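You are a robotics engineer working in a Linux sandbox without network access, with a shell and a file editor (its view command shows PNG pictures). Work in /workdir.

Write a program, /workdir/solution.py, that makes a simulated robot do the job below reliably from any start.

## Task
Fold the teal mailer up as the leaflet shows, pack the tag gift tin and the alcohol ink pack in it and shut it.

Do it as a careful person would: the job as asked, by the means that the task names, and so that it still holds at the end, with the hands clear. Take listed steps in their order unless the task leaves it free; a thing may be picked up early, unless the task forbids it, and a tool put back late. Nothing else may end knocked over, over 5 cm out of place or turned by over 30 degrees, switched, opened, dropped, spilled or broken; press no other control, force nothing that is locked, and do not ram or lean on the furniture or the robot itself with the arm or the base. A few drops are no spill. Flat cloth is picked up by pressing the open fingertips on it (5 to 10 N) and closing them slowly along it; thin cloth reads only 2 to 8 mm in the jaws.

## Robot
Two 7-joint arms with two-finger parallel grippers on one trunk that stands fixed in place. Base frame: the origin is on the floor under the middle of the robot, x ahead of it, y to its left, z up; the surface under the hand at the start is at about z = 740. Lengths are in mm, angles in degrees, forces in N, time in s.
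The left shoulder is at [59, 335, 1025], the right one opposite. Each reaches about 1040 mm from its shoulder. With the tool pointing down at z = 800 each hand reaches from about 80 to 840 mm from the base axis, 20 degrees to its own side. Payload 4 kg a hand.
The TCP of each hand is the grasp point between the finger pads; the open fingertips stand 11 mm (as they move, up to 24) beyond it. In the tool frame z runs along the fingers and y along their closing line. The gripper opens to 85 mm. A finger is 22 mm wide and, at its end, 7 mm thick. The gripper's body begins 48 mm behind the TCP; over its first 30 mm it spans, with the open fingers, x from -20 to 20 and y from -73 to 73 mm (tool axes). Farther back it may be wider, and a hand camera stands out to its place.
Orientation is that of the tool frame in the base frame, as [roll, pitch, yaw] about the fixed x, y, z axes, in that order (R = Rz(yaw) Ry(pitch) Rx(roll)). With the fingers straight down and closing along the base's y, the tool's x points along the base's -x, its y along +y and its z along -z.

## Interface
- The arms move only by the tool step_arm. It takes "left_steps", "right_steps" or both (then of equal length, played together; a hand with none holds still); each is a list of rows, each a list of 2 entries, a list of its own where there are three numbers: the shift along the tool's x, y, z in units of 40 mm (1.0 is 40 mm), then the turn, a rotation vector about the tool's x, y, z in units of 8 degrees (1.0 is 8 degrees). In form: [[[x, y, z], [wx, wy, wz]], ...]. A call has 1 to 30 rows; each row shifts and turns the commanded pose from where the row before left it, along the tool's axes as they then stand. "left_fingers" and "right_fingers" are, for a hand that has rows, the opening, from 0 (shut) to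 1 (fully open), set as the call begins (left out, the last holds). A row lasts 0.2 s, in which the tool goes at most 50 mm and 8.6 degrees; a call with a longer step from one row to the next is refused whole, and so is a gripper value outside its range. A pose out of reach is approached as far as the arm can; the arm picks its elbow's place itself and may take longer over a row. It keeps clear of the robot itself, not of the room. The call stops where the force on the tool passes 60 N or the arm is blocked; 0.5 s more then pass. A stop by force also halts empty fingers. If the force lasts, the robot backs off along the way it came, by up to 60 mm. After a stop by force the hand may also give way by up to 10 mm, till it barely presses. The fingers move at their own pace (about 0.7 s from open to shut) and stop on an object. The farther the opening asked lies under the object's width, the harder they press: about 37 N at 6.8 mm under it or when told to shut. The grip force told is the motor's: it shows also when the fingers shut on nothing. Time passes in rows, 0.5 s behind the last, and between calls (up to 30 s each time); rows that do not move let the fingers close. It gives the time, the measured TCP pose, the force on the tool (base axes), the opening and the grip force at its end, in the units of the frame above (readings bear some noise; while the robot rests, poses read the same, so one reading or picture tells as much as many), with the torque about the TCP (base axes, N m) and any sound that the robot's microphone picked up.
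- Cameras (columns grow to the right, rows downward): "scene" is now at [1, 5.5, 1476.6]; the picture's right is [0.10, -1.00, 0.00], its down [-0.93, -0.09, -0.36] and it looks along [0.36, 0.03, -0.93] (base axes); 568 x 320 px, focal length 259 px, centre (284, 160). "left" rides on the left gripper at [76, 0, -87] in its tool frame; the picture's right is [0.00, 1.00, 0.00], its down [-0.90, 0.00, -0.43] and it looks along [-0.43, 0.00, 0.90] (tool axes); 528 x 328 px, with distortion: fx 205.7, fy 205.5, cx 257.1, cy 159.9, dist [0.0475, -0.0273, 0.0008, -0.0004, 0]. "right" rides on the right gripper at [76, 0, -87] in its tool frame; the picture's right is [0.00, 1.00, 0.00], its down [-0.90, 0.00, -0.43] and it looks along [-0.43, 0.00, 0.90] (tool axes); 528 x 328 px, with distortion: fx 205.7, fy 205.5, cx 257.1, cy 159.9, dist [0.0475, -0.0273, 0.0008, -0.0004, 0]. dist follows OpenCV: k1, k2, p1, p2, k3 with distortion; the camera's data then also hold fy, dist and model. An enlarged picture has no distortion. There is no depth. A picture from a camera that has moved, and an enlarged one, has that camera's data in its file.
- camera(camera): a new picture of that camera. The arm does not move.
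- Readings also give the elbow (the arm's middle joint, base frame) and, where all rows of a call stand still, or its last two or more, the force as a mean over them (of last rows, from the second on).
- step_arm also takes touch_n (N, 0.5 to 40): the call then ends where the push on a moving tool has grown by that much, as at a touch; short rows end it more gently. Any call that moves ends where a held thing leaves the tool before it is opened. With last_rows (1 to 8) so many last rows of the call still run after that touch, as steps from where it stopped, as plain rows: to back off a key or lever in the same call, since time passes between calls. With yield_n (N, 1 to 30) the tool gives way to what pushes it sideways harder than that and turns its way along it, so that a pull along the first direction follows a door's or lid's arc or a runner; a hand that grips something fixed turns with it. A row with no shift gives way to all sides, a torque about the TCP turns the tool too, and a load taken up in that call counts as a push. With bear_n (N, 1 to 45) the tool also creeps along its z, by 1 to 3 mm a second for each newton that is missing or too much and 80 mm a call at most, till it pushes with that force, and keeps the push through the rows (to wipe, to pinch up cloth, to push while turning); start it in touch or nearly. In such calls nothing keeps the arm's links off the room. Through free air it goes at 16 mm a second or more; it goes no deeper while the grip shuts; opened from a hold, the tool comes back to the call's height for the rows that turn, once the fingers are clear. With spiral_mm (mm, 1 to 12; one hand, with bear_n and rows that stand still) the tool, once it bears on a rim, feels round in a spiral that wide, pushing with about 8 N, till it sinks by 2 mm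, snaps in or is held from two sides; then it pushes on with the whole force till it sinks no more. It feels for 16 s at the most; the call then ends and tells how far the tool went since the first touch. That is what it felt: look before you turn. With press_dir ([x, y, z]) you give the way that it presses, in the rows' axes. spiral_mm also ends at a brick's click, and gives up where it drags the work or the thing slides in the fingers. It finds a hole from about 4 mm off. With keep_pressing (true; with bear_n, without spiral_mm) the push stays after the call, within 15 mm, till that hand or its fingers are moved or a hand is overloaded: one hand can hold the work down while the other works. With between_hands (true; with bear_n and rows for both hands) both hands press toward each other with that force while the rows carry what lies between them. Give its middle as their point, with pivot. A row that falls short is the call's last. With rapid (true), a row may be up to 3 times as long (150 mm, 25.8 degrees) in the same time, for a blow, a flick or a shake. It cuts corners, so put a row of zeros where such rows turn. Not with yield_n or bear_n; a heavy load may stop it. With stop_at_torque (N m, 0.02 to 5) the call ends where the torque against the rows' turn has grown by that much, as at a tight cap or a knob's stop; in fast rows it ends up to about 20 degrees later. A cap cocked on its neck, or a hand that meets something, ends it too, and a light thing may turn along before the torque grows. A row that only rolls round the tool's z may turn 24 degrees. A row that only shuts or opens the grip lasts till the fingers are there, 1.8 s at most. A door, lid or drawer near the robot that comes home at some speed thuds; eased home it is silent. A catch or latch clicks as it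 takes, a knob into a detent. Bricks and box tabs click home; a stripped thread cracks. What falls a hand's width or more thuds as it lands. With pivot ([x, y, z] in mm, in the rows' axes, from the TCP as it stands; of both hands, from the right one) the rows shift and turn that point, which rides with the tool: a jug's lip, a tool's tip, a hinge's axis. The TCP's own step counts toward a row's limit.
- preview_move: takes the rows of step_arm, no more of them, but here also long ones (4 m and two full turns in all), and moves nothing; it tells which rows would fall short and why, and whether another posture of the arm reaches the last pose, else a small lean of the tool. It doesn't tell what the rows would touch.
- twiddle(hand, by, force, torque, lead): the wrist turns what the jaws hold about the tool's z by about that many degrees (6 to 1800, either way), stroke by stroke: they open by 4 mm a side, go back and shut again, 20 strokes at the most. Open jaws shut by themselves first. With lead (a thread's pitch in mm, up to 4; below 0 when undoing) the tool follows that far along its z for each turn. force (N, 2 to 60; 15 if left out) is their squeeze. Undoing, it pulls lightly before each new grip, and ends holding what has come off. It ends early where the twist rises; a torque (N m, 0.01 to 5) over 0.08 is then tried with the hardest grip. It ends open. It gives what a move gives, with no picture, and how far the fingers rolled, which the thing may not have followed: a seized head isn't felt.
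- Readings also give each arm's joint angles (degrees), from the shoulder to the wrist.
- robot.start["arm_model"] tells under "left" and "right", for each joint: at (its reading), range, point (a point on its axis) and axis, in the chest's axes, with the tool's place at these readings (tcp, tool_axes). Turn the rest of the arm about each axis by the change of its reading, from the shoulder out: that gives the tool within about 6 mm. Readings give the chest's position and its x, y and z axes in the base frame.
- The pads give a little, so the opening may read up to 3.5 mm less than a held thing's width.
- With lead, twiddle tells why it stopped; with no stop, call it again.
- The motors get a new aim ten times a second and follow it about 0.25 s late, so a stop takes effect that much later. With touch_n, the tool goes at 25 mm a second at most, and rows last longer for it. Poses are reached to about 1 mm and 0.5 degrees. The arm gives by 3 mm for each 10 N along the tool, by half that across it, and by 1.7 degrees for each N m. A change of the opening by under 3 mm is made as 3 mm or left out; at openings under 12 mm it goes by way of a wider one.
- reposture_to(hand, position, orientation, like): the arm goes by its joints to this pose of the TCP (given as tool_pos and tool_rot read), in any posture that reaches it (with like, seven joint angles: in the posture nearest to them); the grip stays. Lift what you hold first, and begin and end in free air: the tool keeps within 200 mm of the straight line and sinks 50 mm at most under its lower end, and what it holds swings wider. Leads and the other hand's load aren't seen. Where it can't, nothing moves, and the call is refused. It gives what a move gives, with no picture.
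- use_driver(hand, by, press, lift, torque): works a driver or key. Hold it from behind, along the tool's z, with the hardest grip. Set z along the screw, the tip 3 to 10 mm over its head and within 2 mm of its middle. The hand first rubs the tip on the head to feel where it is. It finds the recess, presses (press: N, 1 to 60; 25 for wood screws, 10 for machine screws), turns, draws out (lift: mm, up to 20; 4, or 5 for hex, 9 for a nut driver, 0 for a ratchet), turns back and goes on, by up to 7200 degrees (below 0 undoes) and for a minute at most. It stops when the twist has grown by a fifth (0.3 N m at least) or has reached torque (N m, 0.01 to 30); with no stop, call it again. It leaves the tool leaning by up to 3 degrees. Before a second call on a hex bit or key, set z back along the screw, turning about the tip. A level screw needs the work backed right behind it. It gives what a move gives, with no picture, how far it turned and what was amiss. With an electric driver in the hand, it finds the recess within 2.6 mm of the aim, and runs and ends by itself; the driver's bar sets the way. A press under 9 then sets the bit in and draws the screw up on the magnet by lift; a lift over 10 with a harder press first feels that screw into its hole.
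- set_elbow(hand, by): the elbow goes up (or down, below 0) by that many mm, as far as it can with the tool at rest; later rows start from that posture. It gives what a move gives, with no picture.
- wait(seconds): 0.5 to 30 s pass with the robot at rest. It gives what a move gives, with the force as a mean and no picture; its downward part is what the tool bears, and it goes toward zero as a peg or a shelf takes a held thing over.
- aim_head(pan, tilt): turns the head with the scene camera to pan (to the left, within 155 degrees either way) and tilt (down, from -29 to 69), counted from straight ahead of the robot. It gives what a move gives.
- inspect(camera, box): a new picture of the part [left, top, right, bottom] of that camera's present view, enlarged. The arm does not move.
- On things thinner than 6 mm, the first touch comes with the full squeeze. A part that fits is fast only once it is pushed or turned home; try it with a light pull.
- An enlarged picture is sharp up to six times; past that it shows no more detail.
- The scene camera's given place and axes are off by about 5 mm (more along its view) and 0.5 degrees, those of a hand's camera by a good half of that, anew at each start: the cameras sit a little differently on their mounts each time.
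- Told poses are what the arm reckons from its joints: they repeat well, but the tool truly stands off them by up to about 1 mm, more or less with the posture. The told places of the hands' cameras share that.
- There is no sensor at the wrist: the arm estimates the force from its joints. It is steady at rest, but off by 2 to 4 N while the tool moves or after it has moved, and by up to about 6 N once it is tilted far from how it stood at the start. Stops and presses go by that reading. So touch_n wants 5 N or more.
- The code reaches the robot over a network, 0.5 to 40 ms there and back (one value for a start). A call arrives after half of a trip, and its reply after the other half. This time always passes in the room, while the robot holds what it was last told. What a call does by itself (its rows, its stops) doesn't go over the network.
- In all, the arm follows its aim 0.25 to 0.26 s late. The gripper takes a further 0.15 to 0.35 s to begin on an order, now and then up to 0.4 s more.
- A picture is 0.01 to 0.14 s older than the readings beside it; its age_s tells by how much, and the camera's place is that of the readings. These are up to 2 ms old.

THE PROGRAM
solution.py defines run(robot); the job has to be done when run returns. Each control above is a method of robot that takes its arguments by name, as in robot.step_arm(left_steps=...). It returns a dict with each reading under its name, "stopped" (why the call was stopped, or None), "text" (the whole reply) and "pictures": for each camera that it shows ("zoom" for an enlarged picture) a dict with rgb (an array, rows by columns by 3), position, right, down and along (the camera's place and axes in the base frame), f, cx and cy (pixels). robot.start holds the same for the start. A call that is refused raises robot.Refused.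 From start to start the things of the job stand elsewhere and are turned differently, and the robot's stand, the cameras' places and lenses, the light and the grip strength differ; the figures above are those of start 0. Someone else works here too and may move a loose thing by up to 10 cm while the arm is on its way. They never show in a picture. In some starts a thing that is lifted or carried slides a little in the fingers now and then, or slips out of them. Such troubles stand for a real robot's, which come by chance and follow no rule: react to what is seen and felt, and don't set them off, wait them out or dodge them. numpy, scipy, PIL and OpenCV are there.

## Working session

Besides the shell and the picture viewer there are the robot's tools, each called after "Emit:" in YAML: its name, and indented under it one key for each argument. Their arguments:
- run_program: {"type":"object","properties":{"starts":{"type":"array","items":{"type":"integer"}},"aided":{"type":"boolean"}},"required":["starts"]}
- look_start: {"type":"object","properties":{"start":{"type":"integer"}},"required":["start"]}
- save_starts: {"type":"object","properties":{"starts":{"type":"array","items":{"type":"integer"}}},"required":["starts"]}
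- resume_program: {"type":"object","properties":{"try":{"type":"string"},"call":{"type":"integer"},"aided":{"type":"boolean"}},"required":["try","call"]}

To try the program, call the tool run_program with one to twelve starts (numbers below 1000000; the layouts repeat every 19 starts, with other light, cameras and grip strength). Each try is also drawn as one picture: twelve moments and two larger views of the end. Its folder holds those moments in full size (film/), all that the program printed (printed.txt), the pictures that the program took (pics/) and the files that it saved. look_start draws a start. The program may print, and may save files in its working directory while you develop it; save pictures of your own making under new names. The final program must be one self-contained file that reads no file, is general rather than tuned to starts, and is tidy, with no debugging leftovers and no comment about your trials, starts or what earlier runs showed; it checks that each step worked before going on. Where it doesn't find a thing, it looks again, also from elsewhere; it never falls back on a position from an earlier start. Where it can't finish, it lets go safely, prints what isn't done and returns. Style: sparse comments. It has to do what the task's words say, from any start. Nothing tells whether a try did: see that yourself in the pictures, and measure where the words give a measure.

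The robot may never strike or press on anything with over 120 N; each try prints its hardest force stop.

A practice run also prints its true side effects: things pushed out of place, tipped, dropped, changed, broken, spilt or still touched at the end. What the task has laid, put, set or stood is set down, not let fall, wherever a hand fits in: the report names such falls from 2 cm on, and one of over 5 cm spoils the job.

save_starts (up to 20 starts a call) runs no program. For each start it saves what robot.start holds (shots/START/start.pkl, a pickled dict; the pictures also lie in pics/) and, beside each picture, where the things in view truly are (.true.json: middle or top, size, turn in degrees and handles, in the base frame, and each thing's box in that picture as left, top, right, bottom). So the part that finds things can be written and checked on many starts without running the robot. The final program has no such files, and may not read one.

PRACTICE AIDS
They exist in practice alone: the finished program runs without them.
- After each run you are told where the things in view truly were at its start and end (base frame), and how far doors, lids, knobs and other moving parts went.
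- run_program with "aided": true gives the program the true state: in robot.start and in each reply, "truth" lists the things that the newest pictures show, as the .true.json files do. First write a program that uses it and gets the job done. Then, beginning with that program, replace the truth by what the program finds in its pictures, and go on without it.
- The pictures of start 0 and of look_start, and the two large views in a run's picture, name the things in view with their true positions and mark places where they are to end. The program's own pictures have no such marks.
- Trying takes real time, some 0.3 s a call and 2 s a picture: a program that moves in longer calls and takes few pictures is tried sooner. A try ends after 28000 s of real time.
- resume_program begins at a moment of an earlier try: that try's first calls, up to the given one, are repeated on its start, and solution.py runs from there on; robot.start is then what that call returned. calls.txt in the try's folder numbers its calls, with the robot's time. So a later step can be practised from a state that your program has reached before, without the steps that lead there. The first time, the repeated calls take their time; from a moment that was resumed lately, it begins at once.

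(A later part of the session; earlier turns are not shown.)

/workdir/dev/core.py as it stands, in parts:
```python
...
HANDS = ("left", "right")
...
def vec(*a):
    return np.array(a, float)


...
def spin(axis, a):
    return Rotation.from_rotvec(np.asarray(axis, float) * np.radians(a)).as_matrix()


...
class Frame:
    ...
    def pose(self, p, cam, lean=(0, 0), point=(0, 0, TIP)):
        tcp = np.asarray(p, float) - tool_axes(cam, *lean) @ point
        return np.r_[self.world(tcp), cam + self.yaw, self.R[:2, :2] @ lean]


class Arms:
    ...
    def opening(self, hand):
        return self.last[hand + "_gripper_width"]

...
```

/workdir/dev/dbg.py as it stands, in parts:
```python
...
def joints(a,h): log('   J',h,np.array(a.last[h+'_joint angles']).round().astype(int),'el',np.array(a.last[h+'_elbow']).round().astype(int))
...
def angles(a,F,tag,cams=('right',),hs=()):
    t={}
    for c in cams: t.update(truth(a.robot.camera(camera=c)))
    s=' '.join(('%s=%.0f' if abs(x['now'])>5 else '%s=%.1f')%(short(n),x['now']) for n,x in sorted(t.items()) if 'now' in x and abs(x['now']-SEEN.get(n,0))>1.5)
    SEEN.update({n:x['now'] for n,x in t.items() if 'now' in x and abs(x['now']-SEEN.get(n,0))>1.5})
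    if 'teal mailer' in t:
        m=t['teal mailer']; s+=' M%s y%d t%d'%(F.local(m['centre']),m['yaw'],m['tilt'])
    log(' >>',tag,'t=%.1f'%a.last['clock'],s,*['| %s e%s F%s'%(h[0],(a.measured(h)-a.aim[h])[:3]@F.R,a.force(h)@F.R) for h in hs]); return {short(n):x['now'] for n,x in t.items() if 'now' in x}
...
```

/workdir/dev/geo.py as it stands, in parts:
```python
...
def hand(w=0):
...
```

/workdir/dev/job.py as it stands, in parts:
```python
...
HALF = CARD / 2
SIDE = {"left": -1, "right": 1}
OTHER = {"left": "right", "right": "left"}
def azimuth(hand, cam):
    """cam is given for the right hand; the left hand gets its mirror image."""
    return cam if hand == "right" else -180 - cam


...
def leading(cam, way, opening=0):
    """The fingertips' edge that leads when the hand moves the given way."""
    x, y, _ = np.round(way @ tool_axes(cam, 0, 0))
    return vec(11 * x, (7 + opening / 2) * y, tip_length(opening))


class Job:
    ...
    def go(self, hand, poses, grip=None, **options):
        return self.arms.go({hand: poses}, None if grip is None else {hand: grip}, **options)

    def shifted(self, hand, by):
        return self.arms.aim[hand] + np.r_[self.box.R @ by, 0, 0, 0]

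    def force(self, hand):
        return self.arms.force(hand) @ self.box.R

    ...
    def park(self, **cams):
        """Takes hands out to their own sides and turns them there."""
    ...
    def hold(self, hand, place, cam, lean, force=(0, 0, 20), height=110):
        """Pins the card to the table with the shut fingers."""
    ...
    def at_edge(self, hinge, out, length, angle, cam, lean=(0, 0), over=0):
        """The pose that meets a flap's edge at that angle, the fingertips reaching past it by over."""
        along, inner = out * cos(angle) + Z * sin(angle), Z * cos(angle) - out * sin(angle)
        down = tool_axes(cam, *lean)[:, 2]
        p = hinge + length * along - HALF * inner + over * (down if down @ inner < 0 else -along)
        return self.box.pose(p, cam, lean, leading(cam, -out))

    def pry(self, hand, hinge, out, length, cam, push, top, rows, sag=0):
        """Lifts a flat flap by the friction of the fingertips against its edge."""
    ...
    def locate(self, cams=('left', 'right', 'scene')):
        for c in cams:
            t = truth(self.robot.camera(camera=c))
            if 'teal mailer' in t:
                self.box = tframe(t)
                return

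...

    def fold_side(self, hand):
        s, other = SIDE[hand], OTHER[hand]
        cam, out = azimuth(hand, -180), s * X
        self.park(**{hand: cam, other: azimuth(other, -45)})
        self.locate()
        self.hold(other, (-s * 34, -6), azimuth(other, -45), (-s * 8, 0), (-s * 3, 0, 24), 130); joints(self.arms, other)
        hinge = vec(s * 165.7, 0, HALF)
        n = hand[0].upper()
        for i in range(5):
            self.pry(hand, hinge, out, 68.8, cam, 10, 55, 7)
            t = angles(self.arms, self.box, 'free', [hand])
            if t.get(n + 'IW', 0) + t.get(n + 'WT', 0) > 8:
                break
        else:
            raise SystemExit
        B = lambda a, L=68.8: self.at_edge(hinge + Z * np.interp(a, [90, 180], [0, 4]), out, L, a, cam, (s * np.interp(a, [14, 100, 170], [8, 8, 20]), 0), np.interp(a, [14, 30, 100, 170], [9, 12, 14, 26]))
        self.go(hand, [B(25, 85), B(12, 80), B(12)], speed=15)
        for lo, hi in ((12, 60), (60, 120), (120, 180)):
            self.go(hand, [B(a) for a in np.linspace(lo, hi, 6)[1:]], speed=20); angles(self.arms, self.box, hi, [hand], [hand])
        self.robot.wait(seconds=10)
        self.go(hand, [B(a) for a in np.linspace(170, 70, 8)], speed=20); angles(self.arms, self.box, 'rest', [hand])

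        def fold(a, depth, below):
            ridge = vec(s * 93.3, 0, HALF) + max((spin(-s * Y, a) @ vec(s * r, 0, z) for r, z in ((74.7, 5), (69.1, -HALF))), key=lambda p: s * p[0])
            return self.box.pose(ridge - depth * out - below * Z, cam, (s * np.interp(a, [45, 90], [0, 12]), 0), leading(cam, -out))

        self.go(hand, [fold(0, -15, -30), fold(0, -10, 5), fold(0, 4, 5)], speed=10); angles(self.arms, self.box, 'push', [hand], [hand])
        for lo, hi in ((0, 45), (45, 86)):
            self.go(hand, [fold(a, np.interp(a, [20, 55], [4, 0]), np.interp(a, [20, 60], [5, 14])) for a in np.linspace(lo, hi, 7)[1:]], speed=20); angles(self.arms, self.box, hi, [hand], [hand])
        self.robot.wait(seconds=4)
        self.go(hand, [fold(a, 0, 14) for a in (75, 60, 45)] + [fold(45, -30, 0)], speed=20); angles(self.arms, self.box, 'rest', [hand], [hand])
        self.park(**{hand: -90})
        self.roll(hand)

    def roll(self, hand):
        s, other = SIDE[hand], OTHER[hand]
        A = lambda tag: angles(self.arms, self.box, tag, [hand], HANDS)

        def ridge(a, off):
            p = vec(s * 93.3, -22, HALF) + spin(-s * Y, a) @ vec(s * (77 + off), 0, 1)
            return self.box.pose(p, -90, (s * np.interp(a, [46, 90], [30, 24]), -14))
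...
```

```bash
cd /workdir; dev/lg
```

```text
== preload("left",(-0.4,2.1,9.8))
== roll("right")
 >> near t=336.6 BW=86 FW=88 LBE=83 LFE=85 RBE=83 RFE=86 RIW=93 ROW=47 RWT=12 M[0. 0. 1.] y-90 t0 | l e[-0.4 2.1 9.8] F[-1.7 -0.1 21.5] | r e[0.1 -0. -0.1] F[2.1 -2.1 -0.9]
 >> touch t=337.7 RIW=102 RWT=17 M[0. 0. 1.] y-90 t0 | l e[-0.4 2.1 9.8] F[-2. -0.1 21.6] | r e[4.7 -0.2 3.8] F[11.6 -3.1 10.1]
 >> 90 t=339.8 RBE=94 RFE=96 RIW=94 ROW=91 M[0. 0. 1.] y-90 t0 | l e[-0.5 2.1 9.8] F[-2.4 -0.5 22. ] | r e[4.5 -0.7 -1.2] F[11.1 -1.9 -3.5]
 >> press t=340.8 RBE=100 RFE=110 M[0. 0. 1.] y-90 t0 | l e[-0.6 2.1 9.8] F[-2.6 -0.2 22. ] | r e[5.1 -0.8 2.4] F[12.6 -3.3 5.7]
 >> above t=343.9 RBE=83 RFE=86 ROW=49 RWT=12 M[-43. 9. 1.] y-95 t0 | l e[-0.7 0.4 -0.6] F[-0.1 1.7 0.5] | r e[-0.6 -0.4 -0. ] F[1.3 -1.1 -1.5]
 J left [-23 65 -67 110 47 21 123] el [408 485 1205]
 J right [-4 34 -33 126 21 2 138] el [291 -350 1376]
 >> 55 t=346.3 BW=84 RFE=83 ROW=48 M[-39. 8. 1.] y-94 t0 | l e[-1. -0.6 -0.6] F[-0.1 1.1 -0.7] | r e[-0.3 -0.5 -0. ] F[1.5 -1.2 -1.5]
 NEAR t=346.3 hands 19 mm at row 4/5
 >> 78 t=347.8 FW=85 RFE=81 RIW=104 ROW=45 M[-20. 12. 1.] y-98 t0 | l e[-1.3 -0.2 -0.6] F[-2.5 1.3 -0.3] | r e[-0.1 -0.6 0.4] F[2.5 -2. -0.3]
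 NEAR t=347.8 hands 11 mm at row 2/4
 >> 86 t=349.1 RBE=81 M[-13. 17. 2.] y-101 t0 | l e[-2.9 0.4 -0.1] F[-6. 1.5 1.4] | r e[1.1 -0.7 0.1] F[4.7 -1.5 2.9]
 NEAR t=349.1 hands 4 mm at row 2/4
 >> 92 t=350.5 ROW=43 M[-7. 24. 2.] y-106 t0 | l e[-4.3 1.1 -0.2] F[-8.1 2.3 2.2] | r e[2.4 -0.7 1. ] F[6.8 -2.4 5.3]
 NEAR t=350.5 hands 4 mm at row 2/4
 >> -13 t=351.8 M[-7. 24. 2.] y-106 t0 | l e[-4.3 1.2 -0.3] F[-8.2 2.5 1.6] | r e[3. -0.6 4.8] F[9.7 -4.2 13.1]
 NEAR t=351.8 hands 4 mm at row 0/4
 >> -17 t=353.2 RWT=14 M[-7. 24. 2.] y-106 t0 | l e[-4.3 1.3 -0.5] F[-7.8 3. 1.1] | r e[2.5 -0.6 8.4] F[11.8 -6.4 22.4]
 NEAR t=353.2 hands 4 mm at row 0/4
 >> -21 t=354.5 M[-7. 24. 2.] y-106 t0 | l e[-4.1 1.3 -0.7] F[-7.4 3.5 0.3] | r e[2.5 -0.7 11.9] F[13.5 -8.7 31.5]
 NEAR t=354.5 hands 5 mm at row 2/4
 >> -25 t=355.8 M[-7. 24. 2.] y-106 t1 | l e[-4. 1.4 -0.7] F[-7.4 3.5 -0.3] | r e[2.6 -0.7 15.6] F[14.5 -10.3 38.2]
 NEAR t=355.8 hands 11 mm at row 0/7
 >> back t=358.5 RBE=84 RFE=83 M[-8. 25. 1.] y-106 t0 | l e[-1.1 0. -0.9] F[0.5 1.4 -0.5] | r e[0.9 -0.1 15.7] F[10.5 -9. 38.5]
 >> off t=361.1 RIW=93 RWT=12 M[-8. 25. 1.] y-106 t0 | l e[-1.1 0.5 -1.3] F[0.6 1.1 -0.3] | r e[-0.4 -0.8 0.2] F[0.9 -0.9 -1.3]
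 reposture 3.4 s
 J left [-4 13 -17 109 4 58 166] el [154 343 1435]
 >> done t=369.3 M[-8. 25. 1.] y-106 t0
== fold_side("left")
hold t=379.7 | r e[-1.3 1.3 11.5] F[5.4 -0.3 19.8] w0.0 j49,131
 J right [5 60 -53 93 56 49 131] el [420 -304 1242]
 pry felt 7.7 lag 4.6 depth 4.3
 >> pried t=386.6 LIW=40 LWT=16 M[0. 0. 1.] y-106 t0 | l e[-3.8 0.1 4.2] F[-4.6 -0.5 3.5]
 >> free t=387.6 LIW=14 LWT=0.4 M[0. 0. 1.] y-106 t0
 >> 60 t=391.0 LIW=38 LOW=8 LWT=14 M[0. 0. 1.] y-106 t0 | l e[-0.1 0.3 1.7] F[-0.5 0.4 0.3]
 >> 120 t=392.5 LIW=104 LOW=11 M[0. 0. 1.] y-106 t0 | l e[-0.3 0.3 1.8] F[-2.1 0.4 0.9]
 >> 180 t=394.1 LIW=154 LOW=-0.1 LWT=26 M[0. 0. 1.] y-106 t0 | l e[1.6 0.7 5.7] F[0.4 -1.7 9.7]
 >> rest t=406.7 LIW=92 LWT=12 M[0. 0. 1.] y-106 t0
 >> push t=408.9 LIW=94 M[0. 0. 1.] y-106 t0 | l e[-6.2 0.8 1.4] F[-7.2 0.7 0.5]
 >> 45 t=410.6 LOW=35 LWT=17 M[0. 0. 1.] y-106 t0 | l e[-12.5 1. 6.4] F[-15.5 -1. 10. ]
 >> 86 t=412.3 LBE=88 LFE=88 LOW=82 M[1. 0.3 1. ] y-106 t0 | l e[-2.2 1.8 19.2] F[-5.7 -8.6 31.4]
 >> rest t=418.4 LBE=83 LFE=85 LOW=34 LWT=12 M[1. 0.3 1. ] y-107 t0 | l e[1.2 0.6 1.8] F[0.8 2.2 -0.6]
 ELBOW t=426.3 left [329.9 563. 1248.1]
 >> near t=426.3 M[1. 0.3 1. ] y-107 t0 | l e[-1.2 0.6 -0.5] F[-1.3 0.5 0.2] | r e[-1.2 1.6 11.5] F[5.7 -0.2 20.5]
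 >> touch t=427.4 LIW=107 LWT=14 M[1. 0.3 1. ] y-107 t0 | l e[-2.3 -0.1 0.1] F[-2.5 1. 2.8] | r e[-1.3 1.5 11.5] F[5.7 -0.2 20.4]
 >> 90 t=429.6 LBE=104 LFE=99 LIW=104 LOW=58 M[1. 0.3 1. ] y-107 t0 | l e[-1.3 -0.3 0.2] F[-0.9 1. 3.2] | r e[-1.3 1.5 11.5] F[5.7 -0.2 20.4]
 >> press t=430.6 M[1. 0.3 1. ] y-107 t0 | l e[-2.3 -0.3 3.8] F[-3.7 -1.3 10.1] | r e[-1.3 1.5 11.5] F[5.5 0. 20.2]
 >> above t=433.8 M[1. 0.3 1. ] y-107 t0 | l e[-2. -0.1 3.8] F[-3. -1.5 10.6] | r e[-1.1 -0.4 0.4] F[1.7 -2.6 -0.4]
 J right [-7 51 -46 113 46 -1 100] el [381 -377 1292]
 J left [-28 51 -59 112 41 27 147] el [342 486 1296]
 >> 55 t=436.2 M[1. 0.3 1. ] y-107 t0 | l e[-1.7 0. 3.7] F[-2.7 -1.5 10.4] | r e[-1. -0.4 0.4] F[3.3 -1.2 -1.9]
 NEAR t=436.2 hands 19 mm at row 4/5
 >> 78 t=437.8 M[1. 0.3 1. ] y-107 t0 | l e[-1.6 0.1 3.7] F[-2.6 -1.3 10.4] | r e[-0.2 -0.3 -0.1] F[1.4 -0.6 -1.7]
 NEAR t=437.8 hands 11 mm at row 2/4
 >> 86 t=439.1 M[1. 0.3 2. ] y-106 t0 | l e[-3.4 0.1 3.6] F[-4.8 -1.7 11. ] | r e[2.4 0.7 0.8] F[7.7 -1.1 1.5]
 NEAR t=439.1 hands 5 mm at row 2/4
 >> 92 t=440.5 LBE=92 LFE=88 LOW=53 M[0.7 1.2 1. ] y-106 t0 | l e[-5.9 1.3 3.8] F[-8. 0.1 10.4] | r e[2.8 0.6 1.7] F[10.2 0.1 3.2]
 NEAR t=440.5 hands 3 mm at row 2/4
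 >> -13 t=441.8 M[0.7 1.2 1. ] y-106 t0 | l e[-6.3 1.3 7.6] F[-10.4 -2.2 18.9] | r e[3.3 0.6 1.4] F[10.9 0. 2.9]
 NEAR t=441.8 hands 4 mm at row 2/4
 >> -17 t=443.1 M[0.7 1.2 1. ] y-106 t0 | l e[-6. 1.3 11.4] F[-10.6 -5. 27.8] | r e[3.3 0.6 1.2] F[10.5 0.4 2.4]
 NEAR t=443.1 hands 4 mm at row 0/4
 >> -21 t=444.5 M[0.7 1.2 1. ] y-106 t0 | l e[-5.8 1.4 15. ] F[-11.7 -7.2 36.3] | r e[3.4 0.8 1.1] F[10.4 0.8 2.2]
 NEAR t=444.5 hands 11 mm at row 0/7
 >> back t=446.6 LBE=99 LFE=94 M[0.7 1.2 1. ] y-106 t0 | l e[-4.5 1.4 15. ] F[-9.1 -6.5 36. ] | r e[-0.7 -0.2 0.6] F[2.9 -1. -0.4]
 >> off t=449.1 LBE=83 LFE=85 LIW=94 LOW=44 LWT=13 M[1.9 0.6 1. ] y-106 t0 | l e[-1.2 0.7 -1.2] F[-0.2 1.6 -1.3] | r e[-1.1 0.2 0.2] F[2.9 -1.1 -0.3]
 >> done t=453.8 M[1.9 0.6 1. ] y-106 t0
```

```bash
cd /workdir; grep -A22 "== fold_side" runs/045_start10/log.txt | tail -14 | cut -c1-200 | sed 's/  */ /g'; grep -A40 "== fold_side" runs/045_start10/log.txt | tail -18| cut -c1-200 | sed 's/  */ /g'; cat >> dev/job.py <<'E'
    def squeeze(self, hand, tilt=-32, gap=11):
        s, other = SIDE[hand], OTHER[hand]
        out = s * X
        A = lambda tag: angles(self.arms, self.box, '%s w%.1f g%.0f L%.0f' % (tag, self.arms.opening(hand), self.arms.last[hand + '_grip_force'], self.force(other)[2]), [hand], [hand])

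        def straddle(u, z, lean, opening):
            point = leading(-90, out, opening) - 7 * np.sign(leading(-90, out)[1]) * Y
            return self.box.pose((s * u, 0, z), -90, (s * lean, 0), point)

        self.go(hand, [straddle(180, 120, 20, 55), straddle(165, 36, 35, 55)], 55); A('near')
        self.go(hand, [straddle(125, 50, 35, 55), straddle(97, 52, 35, 55)], speed=12); A('up')
        self.go(hand, [straddle(97, 48, 10, 55), straddle(98, 32, 3, 55)], speed=10); A('down')
        self.go(hand, straddle(112, 30, 0, 55), speed=8); A('mid')
        self.go(hand, [], 30, rest=5); A('30')
        self.go(hand, self.box.pose((s * 90.5, 0, 26), -90), speed=3); A('centre')
        self.go(hand, [], 14, rest=5); A('14')
        P = lambda z: self.box.pose((s * 90.5, 28, z), -90, (0, tilt))
        self.go(hand, P(34), speed=6); A('tilt'); joints(self.arms, hand)
        self.go(hand, [], gap, rest=8); A('gap')
        for z in range(30, -4, -4):
            self.go(hand, P(z), speed=3, rest=2); A(z)
            if self.force(hand)[2] > 36: break
        self.robot.inspect(camera=hand, box=[100, 50, 428, 328])
        self.go(hand, P(34), speed=6); A('up')
        self.go(hand, [], 30, rest=3); A('open')
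        self.go(hand, self.shifted(hand, 100 * Z)); A('done')
E
dev/mk 'preload("left",(-0.4,2.1,9.8))' 'squeeze("right")'
```

```text
 >> rest t=318.1 RIW=92 RWT=12 M[0. 0. 1.] y-90 t0
 >> push t=320.3 RIW=96 M[0. 0. 1.] y-90 t0 | r e[ 6.7 -2. -0.4] F[11. -1.1 2.1]
 >> 45 t=322.0 BW=87 RIW=93 ROW=50 RWT=14 M[0. 0. 1.] y-90 t0 | r e[ 1.1 -1.2 -0.6] F[ 4.3 -0.2 1.1]
 >> 86 t=323.8 RBE=89 RFE=89 ROW=85 RWT=12 M[0. 0. 1.] y-90 t0 | r e[ 0.5 -1.6 0. ] F[ 2.4 -0.7 -1.8]
 >> rest t=330.0 RBE=83 RFE=86 ROW=47 M[0. 0. 1.] y-90 t0 | r e[-0.4 -1.2 -0.4] F[-0.5 0. 0. ]
 ELBOW t=336.9 right [ 347.1 -534. 1255.9]
 >> near w55.1 g0 L22 t=336.9 RIW=99 ROW=44 M[0. 0. 1.] y-90 t0 | r e[-0.5 -0.6 0.5] F[ 3. -2.6 -1.4]
 >> up w55.4 g0 L22 t=338.8 BW=84 RBE=89 RFE=89 RIW=93 ROW=86 M[0. 0. 1.] y-90 t0 | r e[ 1. -0.2 -0.3] F[ 3.3 -1.9 -2.7]
 NEAR t=338.8 hands 5 mm at row 5/6
 >> down w55.4 g0 L22 t=340.8 RIW=115 RWT=14 M[0. 0. 1.] y-90 t0 | r e[ 0.2 -0.2 -0.3] F[ 0.4 -0.3 0.9]
 NEAR t=340.8 hands 7 mm at row 0/2
 >> mid w56.8 g4 L20 t=341.8 RIW=122 RWT=11 M[ 4. -0. 1.] y-90 t0 | r e[-6.4 -0.4 1. ] F[-9.3 1.2 -1.3]
 NEAR t=341.8 hands 13 mm at row 0/5
 >> 30 w44.6 g8 L19 t=343.7 RIW=131 ROW=90 RWT=12 M[ 6. -0. 1.] y-90 t0 | r e[-3.8 -0.4 0.5] F[ 0.4 -1. 1.6]
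 >> 30 w44.6 g8 L19 t=343.7 RIW=131 ROW=90 RWT=12 M[ 6. -0. 1.] y-90 t0 | r e[-3.8 -0.4 0.5] F[ 0.4 -1. 1.6]
 NEAR t=343.7 hands 12 mm at row 0/2
 TEXT t=344.6 stopped in row 1 (right hand): the held thing left the tool; the commanded pose is now the measured one
 NEAR t=344.6 hands 14 mm at row 0/2
 >> centre w30.0 g0 L1 t=345.5 RIW=135 RWT=17 M[ 9. -0. 1.] y-90 t0 | r e[-0.3 0. 0.4] F[ 0.2 -0.8 -0.9]
 >> shut w9.2 g25 L1 t=352.5 RIW=120 RWT=59 M[-1. -1. 2.] y-90 t0 | r e[ 0.4 -0. -0.6] F[0.4 0.1 1.3]
 NEAR t=352.5 hands 18 mm at row 2/5
 >> 20 w9.2 g26 L0 t=354.1 M[-1. -1. 1.] y-90 t0 | r e[ 0.4 -0. 5.3] F[ 2.5 -3.6 11.3]
 NEAR t=354.1 hands 16 mm at row 2/5
 >> 14 w9.2 g25 L0 t=355.6 M[-1. -1. 1.] y-90 t0 | r e[ 0.3 0.1 11.2] F[ 4.1 -5.7 21.7]
 NEAR t=355.6 hands 16 mm at row 2/5
 >> 8 w9.2 g24 L0 t=357.1 M[-1. -1. 1.] y-90 t0 | r e[ 0.3 0.4 14.6] F[ 5.4 -7.1 28.6]
 NEAR t=357.1 hands 15 mm at row 2/5
 >> 2 w9.2 g25 L0 t=358.6 RIW=119 RWT=61 M[-1. 0. 1.] y-90 t0 | r e[ 0.3 1.8 15.2] F[ 5.5 -5.3 28.6]
 NEAR t=358.6 hands 14 mm at row 0/3
 >> open w30.4 g0 L0 t=361.2 RIW=121 RWT=47 M[-1. 0. 1.] y-90 t0 | r e[ 0.1 1.9 15.3] F[ 0.3 -0.5 0.5]
 NEAR t=361.2 hands 19 mm at row 0/3
 >> done w30.0 g0 L1 t=362.4 RBE=83 RFE=86 RIW=86 ROW=52 RWT=30 M[ 1. -1. 1.] y-90 t0 | r e[0.5 0.2 0.7] F[ 0.2 -1.1 -0.1]
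```

Emit:
resume_program:
  try: "045_start10"
  call: 216
  aided: true

```text
start 10: the program ran to its end; ended at 373 s after 46 calls; force stops 0; side effects: none; picture: runs/048_start10/film.png
truly, at the start (base frame, mm): teal mailer middle [390.0, 22.0, 741.0], turned -80.0 degrees; tag gift tin middle [386.0, 327.0, 748.0], turned -40.0 degrees; teal mailer inside top [393.0, 23.0, 743.0], turned -80.0 degrees; alcohol ink pack middle [401.0, -374.0, 754.0], turned -28.0 degrees; teal mailer left back ear middle [458.0, 151.0, 741.0], turned to 0.0 degrees (shut 90.0, open 0.0); teal mailer left lid wing middle [549.0, 159.0, 741.0], turned to 0.0 degrees (shut 90.0, open 0.0); teal mailer left inner wall middle [355.0, 222.0, 741.0], turned to 0.0 degrees (shut 90.0, open 0.0); teal mailer left wall top middle [361.0, 186.0, 741.0], turned to 0.0 degrees (shut 90.0, open 0.0); teal mailer left outer wall middle [368.0, 148.0, 741.0], turned to -0.0 degrees (shut 90.0, open 0.0); teal mailer right inner wall middle [424.0, -178.0, 741.0], turned to 0.0 degrees (shut 90.0, open 0.0); teal mailer right wall top middle [418.0, -141.0, 741.0], turned to 0.0 degrees (shut 90.0, open 0.0); teal mailer right back ear middle [498.0, -76.0, 741.0], turned to 0.0 degrees (shut 90.0, open 0.0); teal mailer back wall middle [479.0, 38.0, 741.0], turned to -0.0 degrees (shut 90.0, open 0.0); teal mailer lid middle [567.0, 53.0, 741.0], turned to -0.0 degrees (shut 90.0, open 0.0); teal mailer right outer wall middle [411.0, -104.0, 741.0], turned to -0.0 degrees (shut 90.0, open 0.0); teal mailer right lid wing middle [586.0, -53.0, 741.0], turned to 0.0 degrees (shut 90.0, open 0.0)
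truly, at the end (base frame, mm): teal mailer middle [489.0, 10.0, 741.0], turned -90.0 degrees; tag gift tin middle [386.0, 327.0, 748.0], turned -40.0 degrees; teal mailer inside top [493.0, 10.0, 743.0], turned -90.0 degrees; alcohol ink pack middle [401.0, -374.0, 754.0], turned -28.0 degrees; teal mailer front wall middle [432.0, 10.0, 776.0], turned to 87.9 degrees (shut 90.0, open 0.0); teal mailer left front ear middle [456.0, 102.0, 776.0], turned to 85.0 degrees (shut 90.0, open 0.0); teal mailer right lid wing middle [550.0, -97.0, 865.0], turned to 1.0 degrees (shut 90.0, open 0.0); teal mailer back wall middle [547.0, 10.0, 776.0], turned to 88.0 degrees (shut 90.0, open 0.0); teal mailer right wall top middle [490.0, -80.0, 811.0], turned to 76.6 degrees (shut 90.0, open 0.0); teal mailer left back ear middle [521.0, 103.0, 775.0], turned to 83.0 degrees (shut 90.0, open 0.0); teal mailer left outer wall middle [489.0, 138.0, 742.0], turned to 0.4 degrees (shut 90.0, open 0.0); teal mailer right inner wall middle [490.0, -76.0, 778.0], turned to 102.6 degrees (shut 90.0, open 0.0); teal mailer lid middle [550.0, 10.0, 865.0], turned to -0.2 degrees (shut 90.0, open 0.0); teal mailer right front ear middle [457.0, -80.0, 776.0], turned to 89.5 degrees (shut 90.0, open 0.0); teal mailer right outer wall middle [490.0, -83.0, 776.0], turned to 89.7 degrees (shut 90.0, open 0.0); teal mailer right back ear middle [522.0, -80.0, 775.0], turned to 89.5 degrees (shut 90.0, open 0.0)
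truly, parts that move: teal mailer left back ear turns from 90 (shut) to 0 (open) degrees: 0 at the start, 0 to 83.2 on the way, 83 at the end; teal mailer left lid wing turns from 90 (shut) to 0 (open) degrees: 0 at the start, 0 to 0 on the way, 0 at the end; teal mailer left inner wall turns from 90 (shut) to 0 (open) degrees: 0 at the start, 0 to 0 on the way, 0 at the end; teal mailer left wall top turns from 90 (shut) to 0 (open) degrees: 0 at the start, -0.3 to 0.4 on the way, 0.4 at the end; teal mailer left outer wall turns from 90 (shut) to 0 (open) degrees: -0 at the start, -0 to 1.5 on the way, 0.4 at the end; teal mailer right inner wall turns from 90 (shut) to 0 (open) degrees: 0 at the start, 0 to 136 on the way, 102.6 at the end; teal mailer right wall top turns from 90 (shut) to 0 (open) degrees: 0 at the start, 0 to 78.4 on the way, 76.6 at the end; teal mailer right back ear turns from 90 (shut) to 0 (open) degrees: 0 at the start, 0 to 90 on the way, 89.5 at the end
```

```bash
cd /workdir; dev/lg
```

```text
== preload("left",(-0.4,2.1,9.8))
== squeeze("right")
 ELBOW t=336.9 right [348. -533. 1256.]
 >> near w55.1 g1 L22 t=336.9 BW=86 FW=88 LBE=83 LFE=85 RBE=83 RFE=86 RIW=100 ROW=44 RWT=13 M[0. 0. 1.] y-90 t0 | r e[-0.1 0.1 -0.4] F[2.2 -2.5 -1.4]
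 >> up w55.4 g0 L22 t=338.9 RBE=89 RFE=89 RIW=94 ROW=88 M[0. 0. 1.] y-90 t0 | r e[-0.4 -0.6 -0.3] F[2.9 -2.9 -2.9]
 NEAR t=338.9 hands 4 mm at row 5/6
 >> down w55.4 g1 L22 t=340.6 RIW=115 M[0. 0. 1.] y-90 t0 | r e[-0.3 -0.6 -0.3] F[1. 1.1 1. ]
 NEAR t=340.6 hands 7 mm at row 0/2
 >> mid w56.8 g4 L20 t=341.5 RIW=122 RWT=11 M[4. -0. 1.] y-90 t0 | r e[-6.5 -0.7 0.5] F[-8.5 0.3 -1.2]
 NEAR t=341.5 hands 12 mm at row 0/5
 >> 30 w30.4 g1 L20 t=343.5 RIW=136 ROW=90 RWT=17 M[6. -0. 1.] y-90 t0 | r e[1.7 -0.5 -0.5] F[2.6 -0.5 0.4]
 NEAR t=343.5 hands 14 mm at row 0/3
 TEXT t=344.3 stopped in row 1 (right hand): the held thing left the tool; the commanded pose is now the measured one
 NEAR t=344.3 hands 14 mm at row 0/3
 >> centre w30.0 g0 L2 t=345.4 M[9. 1. 1.] y-90 t0 | r e[-0.3 0.5 -0.4] F[-0.8 -0.1 0. ]
 NEAR t=345.4 hands 19 mm at row 0/5
 >> 14 w16.8 g9 L3 t=347.5 RIW=128 RWT=41 M[4. 1. 2.] y-90 t0 | r e[0.8 0.3 -0.1] F[1.4 1.3 0.8]
 NEAR t=347.5 hands 9 mm at row 4/5
 >> tilt w15.8 g4 L3 t=350.2 RIW=126 RWT=45 M[2. 16. 2.] y-85 t0 | r e[-0.6 0.3 -0.3] F[-2.3 -2.4 -1.2]
 J right [74 45 44 124 59 -9 74] el [152 -42 1317]
 NEAR t=350.2 hands 9 mm at row 0/8
 >> gap w13.9 g8 L3 t=352.6 RIW=124 RWT=50 M[2. 16. 2.] y-85 t0 | r e[0.7 0. -0.3] F[-0.1 -3.1 0.2]
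 NEAR t=352.6 hands 7 mm at row 2/4
 >> 30 w13.9 g7 L2 t=353.9 RWT=52 M[2. 17. 1.] y-85 t0 | r e[0.5 1.2 2.1] F[0.6 -3.7 5.7]
 NEAR t=353.9 hands 6 mm at row 2/4
 >> 26 w13.5 g6 L2 t=355.2 RIW=122 RWT=54 M[2. 17. 1.] y-85 t0 | r e[0.6 2. 3.4] F[1.7 -1.1 7.4]
 NEAR t=355.2 hands 6 mm at row 2/4
 >> 22 w12.9 g5 L2 t=356.6 RWT=56 M[2. 17. 1.] y-85 t0 | r e[1.1 2.6 3.6] F[2.7 0.9 8. ]
 NEAR t=356.6 hands 6 mm at row 0/4
 >> 18 w12.5 g3 L2 t=357.9 RIW=120 RWT=58 M[2. 17. 1.] y-85 t0 | r e[1.4 2.6 3.6] F[4.1 0.3 6.7]
 NEAR t=357.9 hands 8 mm at row 0/4
 >> 14 w11.9 g4 L2 t=359.2 M[2. 17. 1.] y-85 t0 | r e[1.7 2.4 6.1] F[3.3 -0.6 12.4]
 NEAR t=359.2 hands 9 mm at row 0/4
 >> 10 w11.9 g3 L2 t=360.6 RIW=119 RWT=61 M[2. 17. 1.] y-85 t0 | r e[1.7 2.3 9.6] F[4. -1.6 20.2]
 NEAR t=360.6 hands 8 mm at row 2/4
 >> 6 w12.5 g4 L1 t=361.9 RIW=116 RWT=64 M[2. 17. 1.] y-85 t0 | r e[1.6 2.2 12.8] F[5. -3. 28.8]
 NEAR t=361.9 hands 8 mm at row 2/4
 >> 2 w12.5 g5 L1 t=363.3 RIW=111 RWT=68 M[2. 17. 1.] y-85 t0 | r e[1.5 2.2 16.2] F[5. -4.6 34.3]
 NEAR t=363.3 hands 9 mm at row 0/4
 >> -2 w13.2 g6 L1 t=364.6 RIW=101 RWT=78 M[2. 17. 1.] y-85 t0 | r e[1.2 2.4 19.3] F[5.5 -6.5 40.9]
 NEAR t=364.6 hands 6 mm at row 4/6
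 TEXT t=366.9 heard: click, click
 TEXT t=366.9 stopped in row 6 (right hand): the held thing left the tool; the commanded pose is now the measured one
 NEAR t=366.9 hands 6 mm at row 0/2
 >> up w9.9 g21 L5 t=367.8 BW=88 M[2. 20. 8.] y-89 t2 | r e[0.8 -0.6 -1. ] F[-0.3 -1.3 -5.9]
 NEAR t=367.8 hands 7 mm at row 0/3
 >> open w29.7 g0 L1 t=371.0 RWT=77 M[1. 18. 1.] y-90 t0 | r e[-0.4 -0.6 -1.4] F[-0.1 0.3 0.3]
 >> done w29.7 g0 L0 t=372.9 M[1. 18. 1.] y-90 t0 | r e[0.3 -0.9 0.4] F[0.3 -0.9 -0.8]
```

```bash
cd /workdir; python3 - <<'E'
s=open('dev/job.py').read()
a=s.index("    def fold_side(self, hand):")
new='''    def fold_side(self, hand):
        s, other = SIDE[hand], OTHER[hand]
        cam, out = azimuth(hand, -360), s * X
        self.park(**{hand: cam, other: -90})
        self.locate()
        self.hold(other, (-s * 20, -4), -90, (-s * 6, 0), (-s * 3, 0, 24), 130); joints(self.arms, other)
        hinge = vec(s * 165.7, -14, HALF)
        n = hand[0].upper()
        for i in range(5):
            self.pry(hand, hinge, out, 68.8, cam, 10, 55, 7)
            t = angles(self.arms, self.box, 'free', [hand])
            if t.get(n + 'IW', 0) + t.get(n + 'WT', 0) > 8:
                break
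        else:
            raise SystemExit
        B = lambda a, L=68.8: self.at_edge(hinge + Z * np.interp(a, [90, 180], [0, 4]), out, L, a, cam, (s * np.interp(a, [14, 100, 170], [8, 8, 20]), 0), np.interp(a, [14, 30, 100, 170], [9, 12, 14, 26]))
        self.go(hand, [B(25, 85), B(12, 80), B(12)], speed=15)
        self.go(hand, [B(a) for a in np.linspace(12, 180, 16)[1:]], speed=20); angles(self.arms, self.box, 180, [hand], [hand])
        self.robot.wait(seconds=5)
        self.go(hand, [B(a) for a in np.linspace(170, 70, 8)], speed=20); angles(self.arms, self.box, 'rest', [hand])
        hinge = vec(s * 93.3, -14, HALF)
        for i in range(5):
            self.pry(hand, hinge, out, 77, cam, 8, 50, 7)
            t = angles(self.arms, self.box, 'free', [hand])
            if t.get(n + 'OW', 0) > 15:
                break
        else:
            raise SystemExit

        def fold(a, gap=0):
            ridge = hinge + max((spin(-s * Y, a) @ vec(s * r, 0, z) for r, z in ((76, 0), (69.1, -HALF))), key=lambda p: s * p[0])
            return self.box.pose(ridge + gap * out - 12 * Z, cam, (s * np.interp(a, [45, 90], [0, 12]), 0), leading(cam, -out))

        self.go(hand, [fold(35, 20), fold(15, 8)], speed=20)
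        self.go(hand, [fold(a) for a in np.linspace(15, 88, 9)], speed=20); angles(self.arms, self.box, 88, [hand], [hand])
        self.robot.wait(seconds=3)
        self.go(hand, [fold(a) for a in (75, 60, 45)] + [fold(40, 25)], speed=20); angles(self.arms, self.box, 'rest', [hand], [hand])
        self.roll(hand)

    def roll(self, hand):
        s, other = SIDE[hand], OTHER[hand]
        A = lambda tag: angles(self.arms, self.box, tag, [hand], HANDS)

        def ridge(a, off):
            p = vec(s * 93.3, -16, HALF) + spin(-s * Y, a) @ vec(s * (77 + off), 0, 1)
            return self.box.pose(p, azimuth(hand, -360), (s * np.interp(a, [46, 90], [30, 14]), -2))

        def sweep(a, r=54):
            p = vec(s * 88, -6, 74) + spin(-s * Y, a) @ vec(-s * r, 0, HALF)
            return self.box.pose(p, -90, (-s * 42, 0), leading(-90, s * X))

        self.go(hand, [ridge(47, 24), ridge(47, 6)], 0); A('near'); joints(self.arms, hand)
        self.go(hand, ridge(47, -4), speed=4); A('touch')
        self.go(hand, [ridge(a, -4) for a in (60, 70, 80, 90)], speed=10); A('90')
        self.go(hand, ridge(91, -9), speed=4); A('press')
        self.go(other, [self.shifted(other, 24 * Z), self.box.pose((-s * 25, -6, 90), -90, (-s * 15, 0)), sweep(-25, 70), sweep(-8)]); A('above'); joints(self.arms, other); joints(self.arms, hand)
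        for lo, hi in ((0, 55), (55, 78)):
            self.go(other, [sweep(a) for a in np.linspace(lo, hi, 5)], speed=10); A(hi)
        for a, b in ((86, 92), (92, 93)):
            self.arms.go({other: sweep(a), hand: ridge(b, -10)}, speed=4, rest=2); A(a)
        clicks = 0
        for off in (-14, -18, -22, -26, -30):
            self.go(hand, ridge(94, off), speed=3, rest=2); clicks += self.arms.last['text'].count('click'); A(off)
            if self.force(hand)[2] > 36 or clicks > 1: break
        self.go(other, [sweep(70), sweep(30)], speed=10); A('back')
        self.go(hand, ridge(94, -26), speed=4, rest=2); A('seat')
        self.go(hand, [ridge(92, 0), ridge(92, 60)], speed=10); A('off')
        self.go(other, self.box.pose((-s * 40, -20, 150), -90, (-s * 20, 0)))

    def preload(self, hand, e):
        self.arms.aim[hand] = self.shifted(hand, -vec(*e))

'''
s=s[:a]+new
open('dev/job.py','w').write(s)
E
dev/mk 'fold_side("right")' 'fold_side("left")' 'stand_by()'
```

```text
(no output)
```

Emit:
resume_program:
  try: "044_start10"
  call: 179
  aided: true

```text
start 10: the program ran to its end; ended at 459 s after 145 calls; force stops 0; side effects: none; picture: runs/049_start10/film.png
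truly, at the start (base frame, mm): teal mailer middle [390.0, 22.0, 741.0], turned -80.0 degrees; tag gift tin middle [386.0, 327.0, 748.0], turned -40.0 degrees; teal mailer inside top [393.0, 23.0, 743.0], turned -80.0 degrees; alcohol ink pack middle [401.0, -374.0, 754.0], turned -28.0 degrees; teal mailer left back ear middle [458.0, 151.0, 741.0], turned to 0.0 degrees (shut 90.0, open 0.0); teal mailer left lid wing middle [549.0, 159.0, 741.0], turned to 0.0 degrees (shut 90.0, open 0.0); teal mailer left inner wall middle [355.0, 222.0, 741.0], turned to 0.0 degrees (shut 90.0, open 0.0); teal mailer left wall top middle [361.0, 186.0, 741.0], turned to 0.0 degrees (shut 90.0, open 0.0); teal mailer left outer wall middle [368.0, 148.0, 741.0], turned to -0.0 degrees (shut 90.0, open 0.0); teal mailer right inner wall middle [424.0, -178.0, 741.0], turned to 0.0 degrees (shut 90.0, open 0.0); teal mailer right wall top middle [418.0, -141.0, 741.0], turned to 0.0 degrees (shut 90.0, open 0.0); teal mailer right back ear middle [498.0, -76.0, 741.0], turned to 0.0 degrees (shut 90.0, open 0.0); teal mailer back wall middle [479.0, 38.0, 741.0], turned to -0.0 degrees (shut 90.0, open 0.0); teal mailer lid middle [567.0, 53.0, 741.0], turned to -0.0 degrees (shut 90.0, open 0.0); teal mailer right outer wall middle [411.0, -104.0, 741.0], turned to -0.0 degrees (shut 90.0, open 0.0); teal mailer right lid wing middle [586.0, -53.0, 741.0], turned to 0.0 degrees (shut 90.0, open 0.0)
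truly, at the end (base frame, mm): teal mailer middle [469.0, 13.0, 741.0], turned -89.0 degrees; tag gift tin middle [386.0, 327.0, 748.0], turned -40.0 degrees; teal mailer inside top [473.0, 13.0, 743.0], turned -89.0 degrees; alcohol ink pack middle [401.0, -374.0, 754.0], turned -28.0 degrees; teal mailer left lid wing middle [527.0, 122.0, 865.0], turned to 0.0 degrees (shut 90.0, open 0.0); teal mailer left wall top middle [468.0, 103.0, 811.0], turned to 78.5 degrees (shut 90.0, open 0.0); teal mailer right lid wing middle [530.0, -94.0, 865.0], turned to 1.0 degrees (shut 90.0, open 0.0); teal mailer right wall top middle [470.0, -77.0, 811.0], turned to 78.3 degrees (shut 90.0, open 0.0); teal mailer left outer wall middle [468.0, 107.0, 776.0], turned to 89.7 degrees (shut 90.0, open 0.0); teal mailer left inner wall middle [468.0, 100.0, 778.0], turned to 100.8 degrees (shut 90.0, open 0.0); teal mailer left back ear middle [500.0, 104.0, 775.0], turned to 89.5 degrees (shut 90.0, open 0.0); teal mailer right front ear middle [439.0, -77.0, 775.0], turned to 89.5 degrees (shut 90.0, open 0.0); teal mailer right outer wall middle [471.0, -80.0, 776.0], turned to 89.7 degrees (shut 90.0, open 0.0); teal mailer right inner wall middle [470.0, -73.0, 778.0], turned to 101.0 degrees (shut 90.0, open 0.0); teal mailer right back ear middle [502.0, -76.0, 775.0], turned to 89.5 degrees (shut 90.0, open 0.0); teal mailer tuck flap middle [532.0, 14.0, 951.0], turned to -0.2 degrees (shut 90.0, open 0.0)
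truly, parts that move: teal mailer left back ear turns from 90 (shut) to 0 (open) degrees: 0 at the start, 0 to 90.2 on the way, 89.5 at the end; teal mailer left lid wing turns from 90 (shut) to 0 (open) degrees: 0 at the start, 0 to 0 on the way, 0 at the end; teal mailer left inner wall turns from 90 (shut) to 0 (open) degrees: 0 at the start, -0.6 to 154.4 on the way, 100.8 at the end; teal mailer left wall top turns from 90 (shut) to 0 (open) degrees: 0 at the start, -0.6 to 79.6 on the way, 78.5 at the end; teal mailer left outer wall turns from 90 (shut) to 0 (open) degrees: -0 at the start, -0.1 to 90.5 on the way, 89.7 at the end; teal mailer right inner wall turns from 90 (shut) to 0 (open) degrees: 0 at the start, 0 to 154.3 on the way, 101 at the end; teal mailer right wall top turns from 90 (shut) to 0 (open) degrees: 0 at the start, -0.2 to 79.6 on the way, 78.3 at the end; teal mailer right back ear turns from 90 (shut) to 0 (open) degrees: 0 at the start, 0 to 90.1 on the way, 89.5 at the end
```

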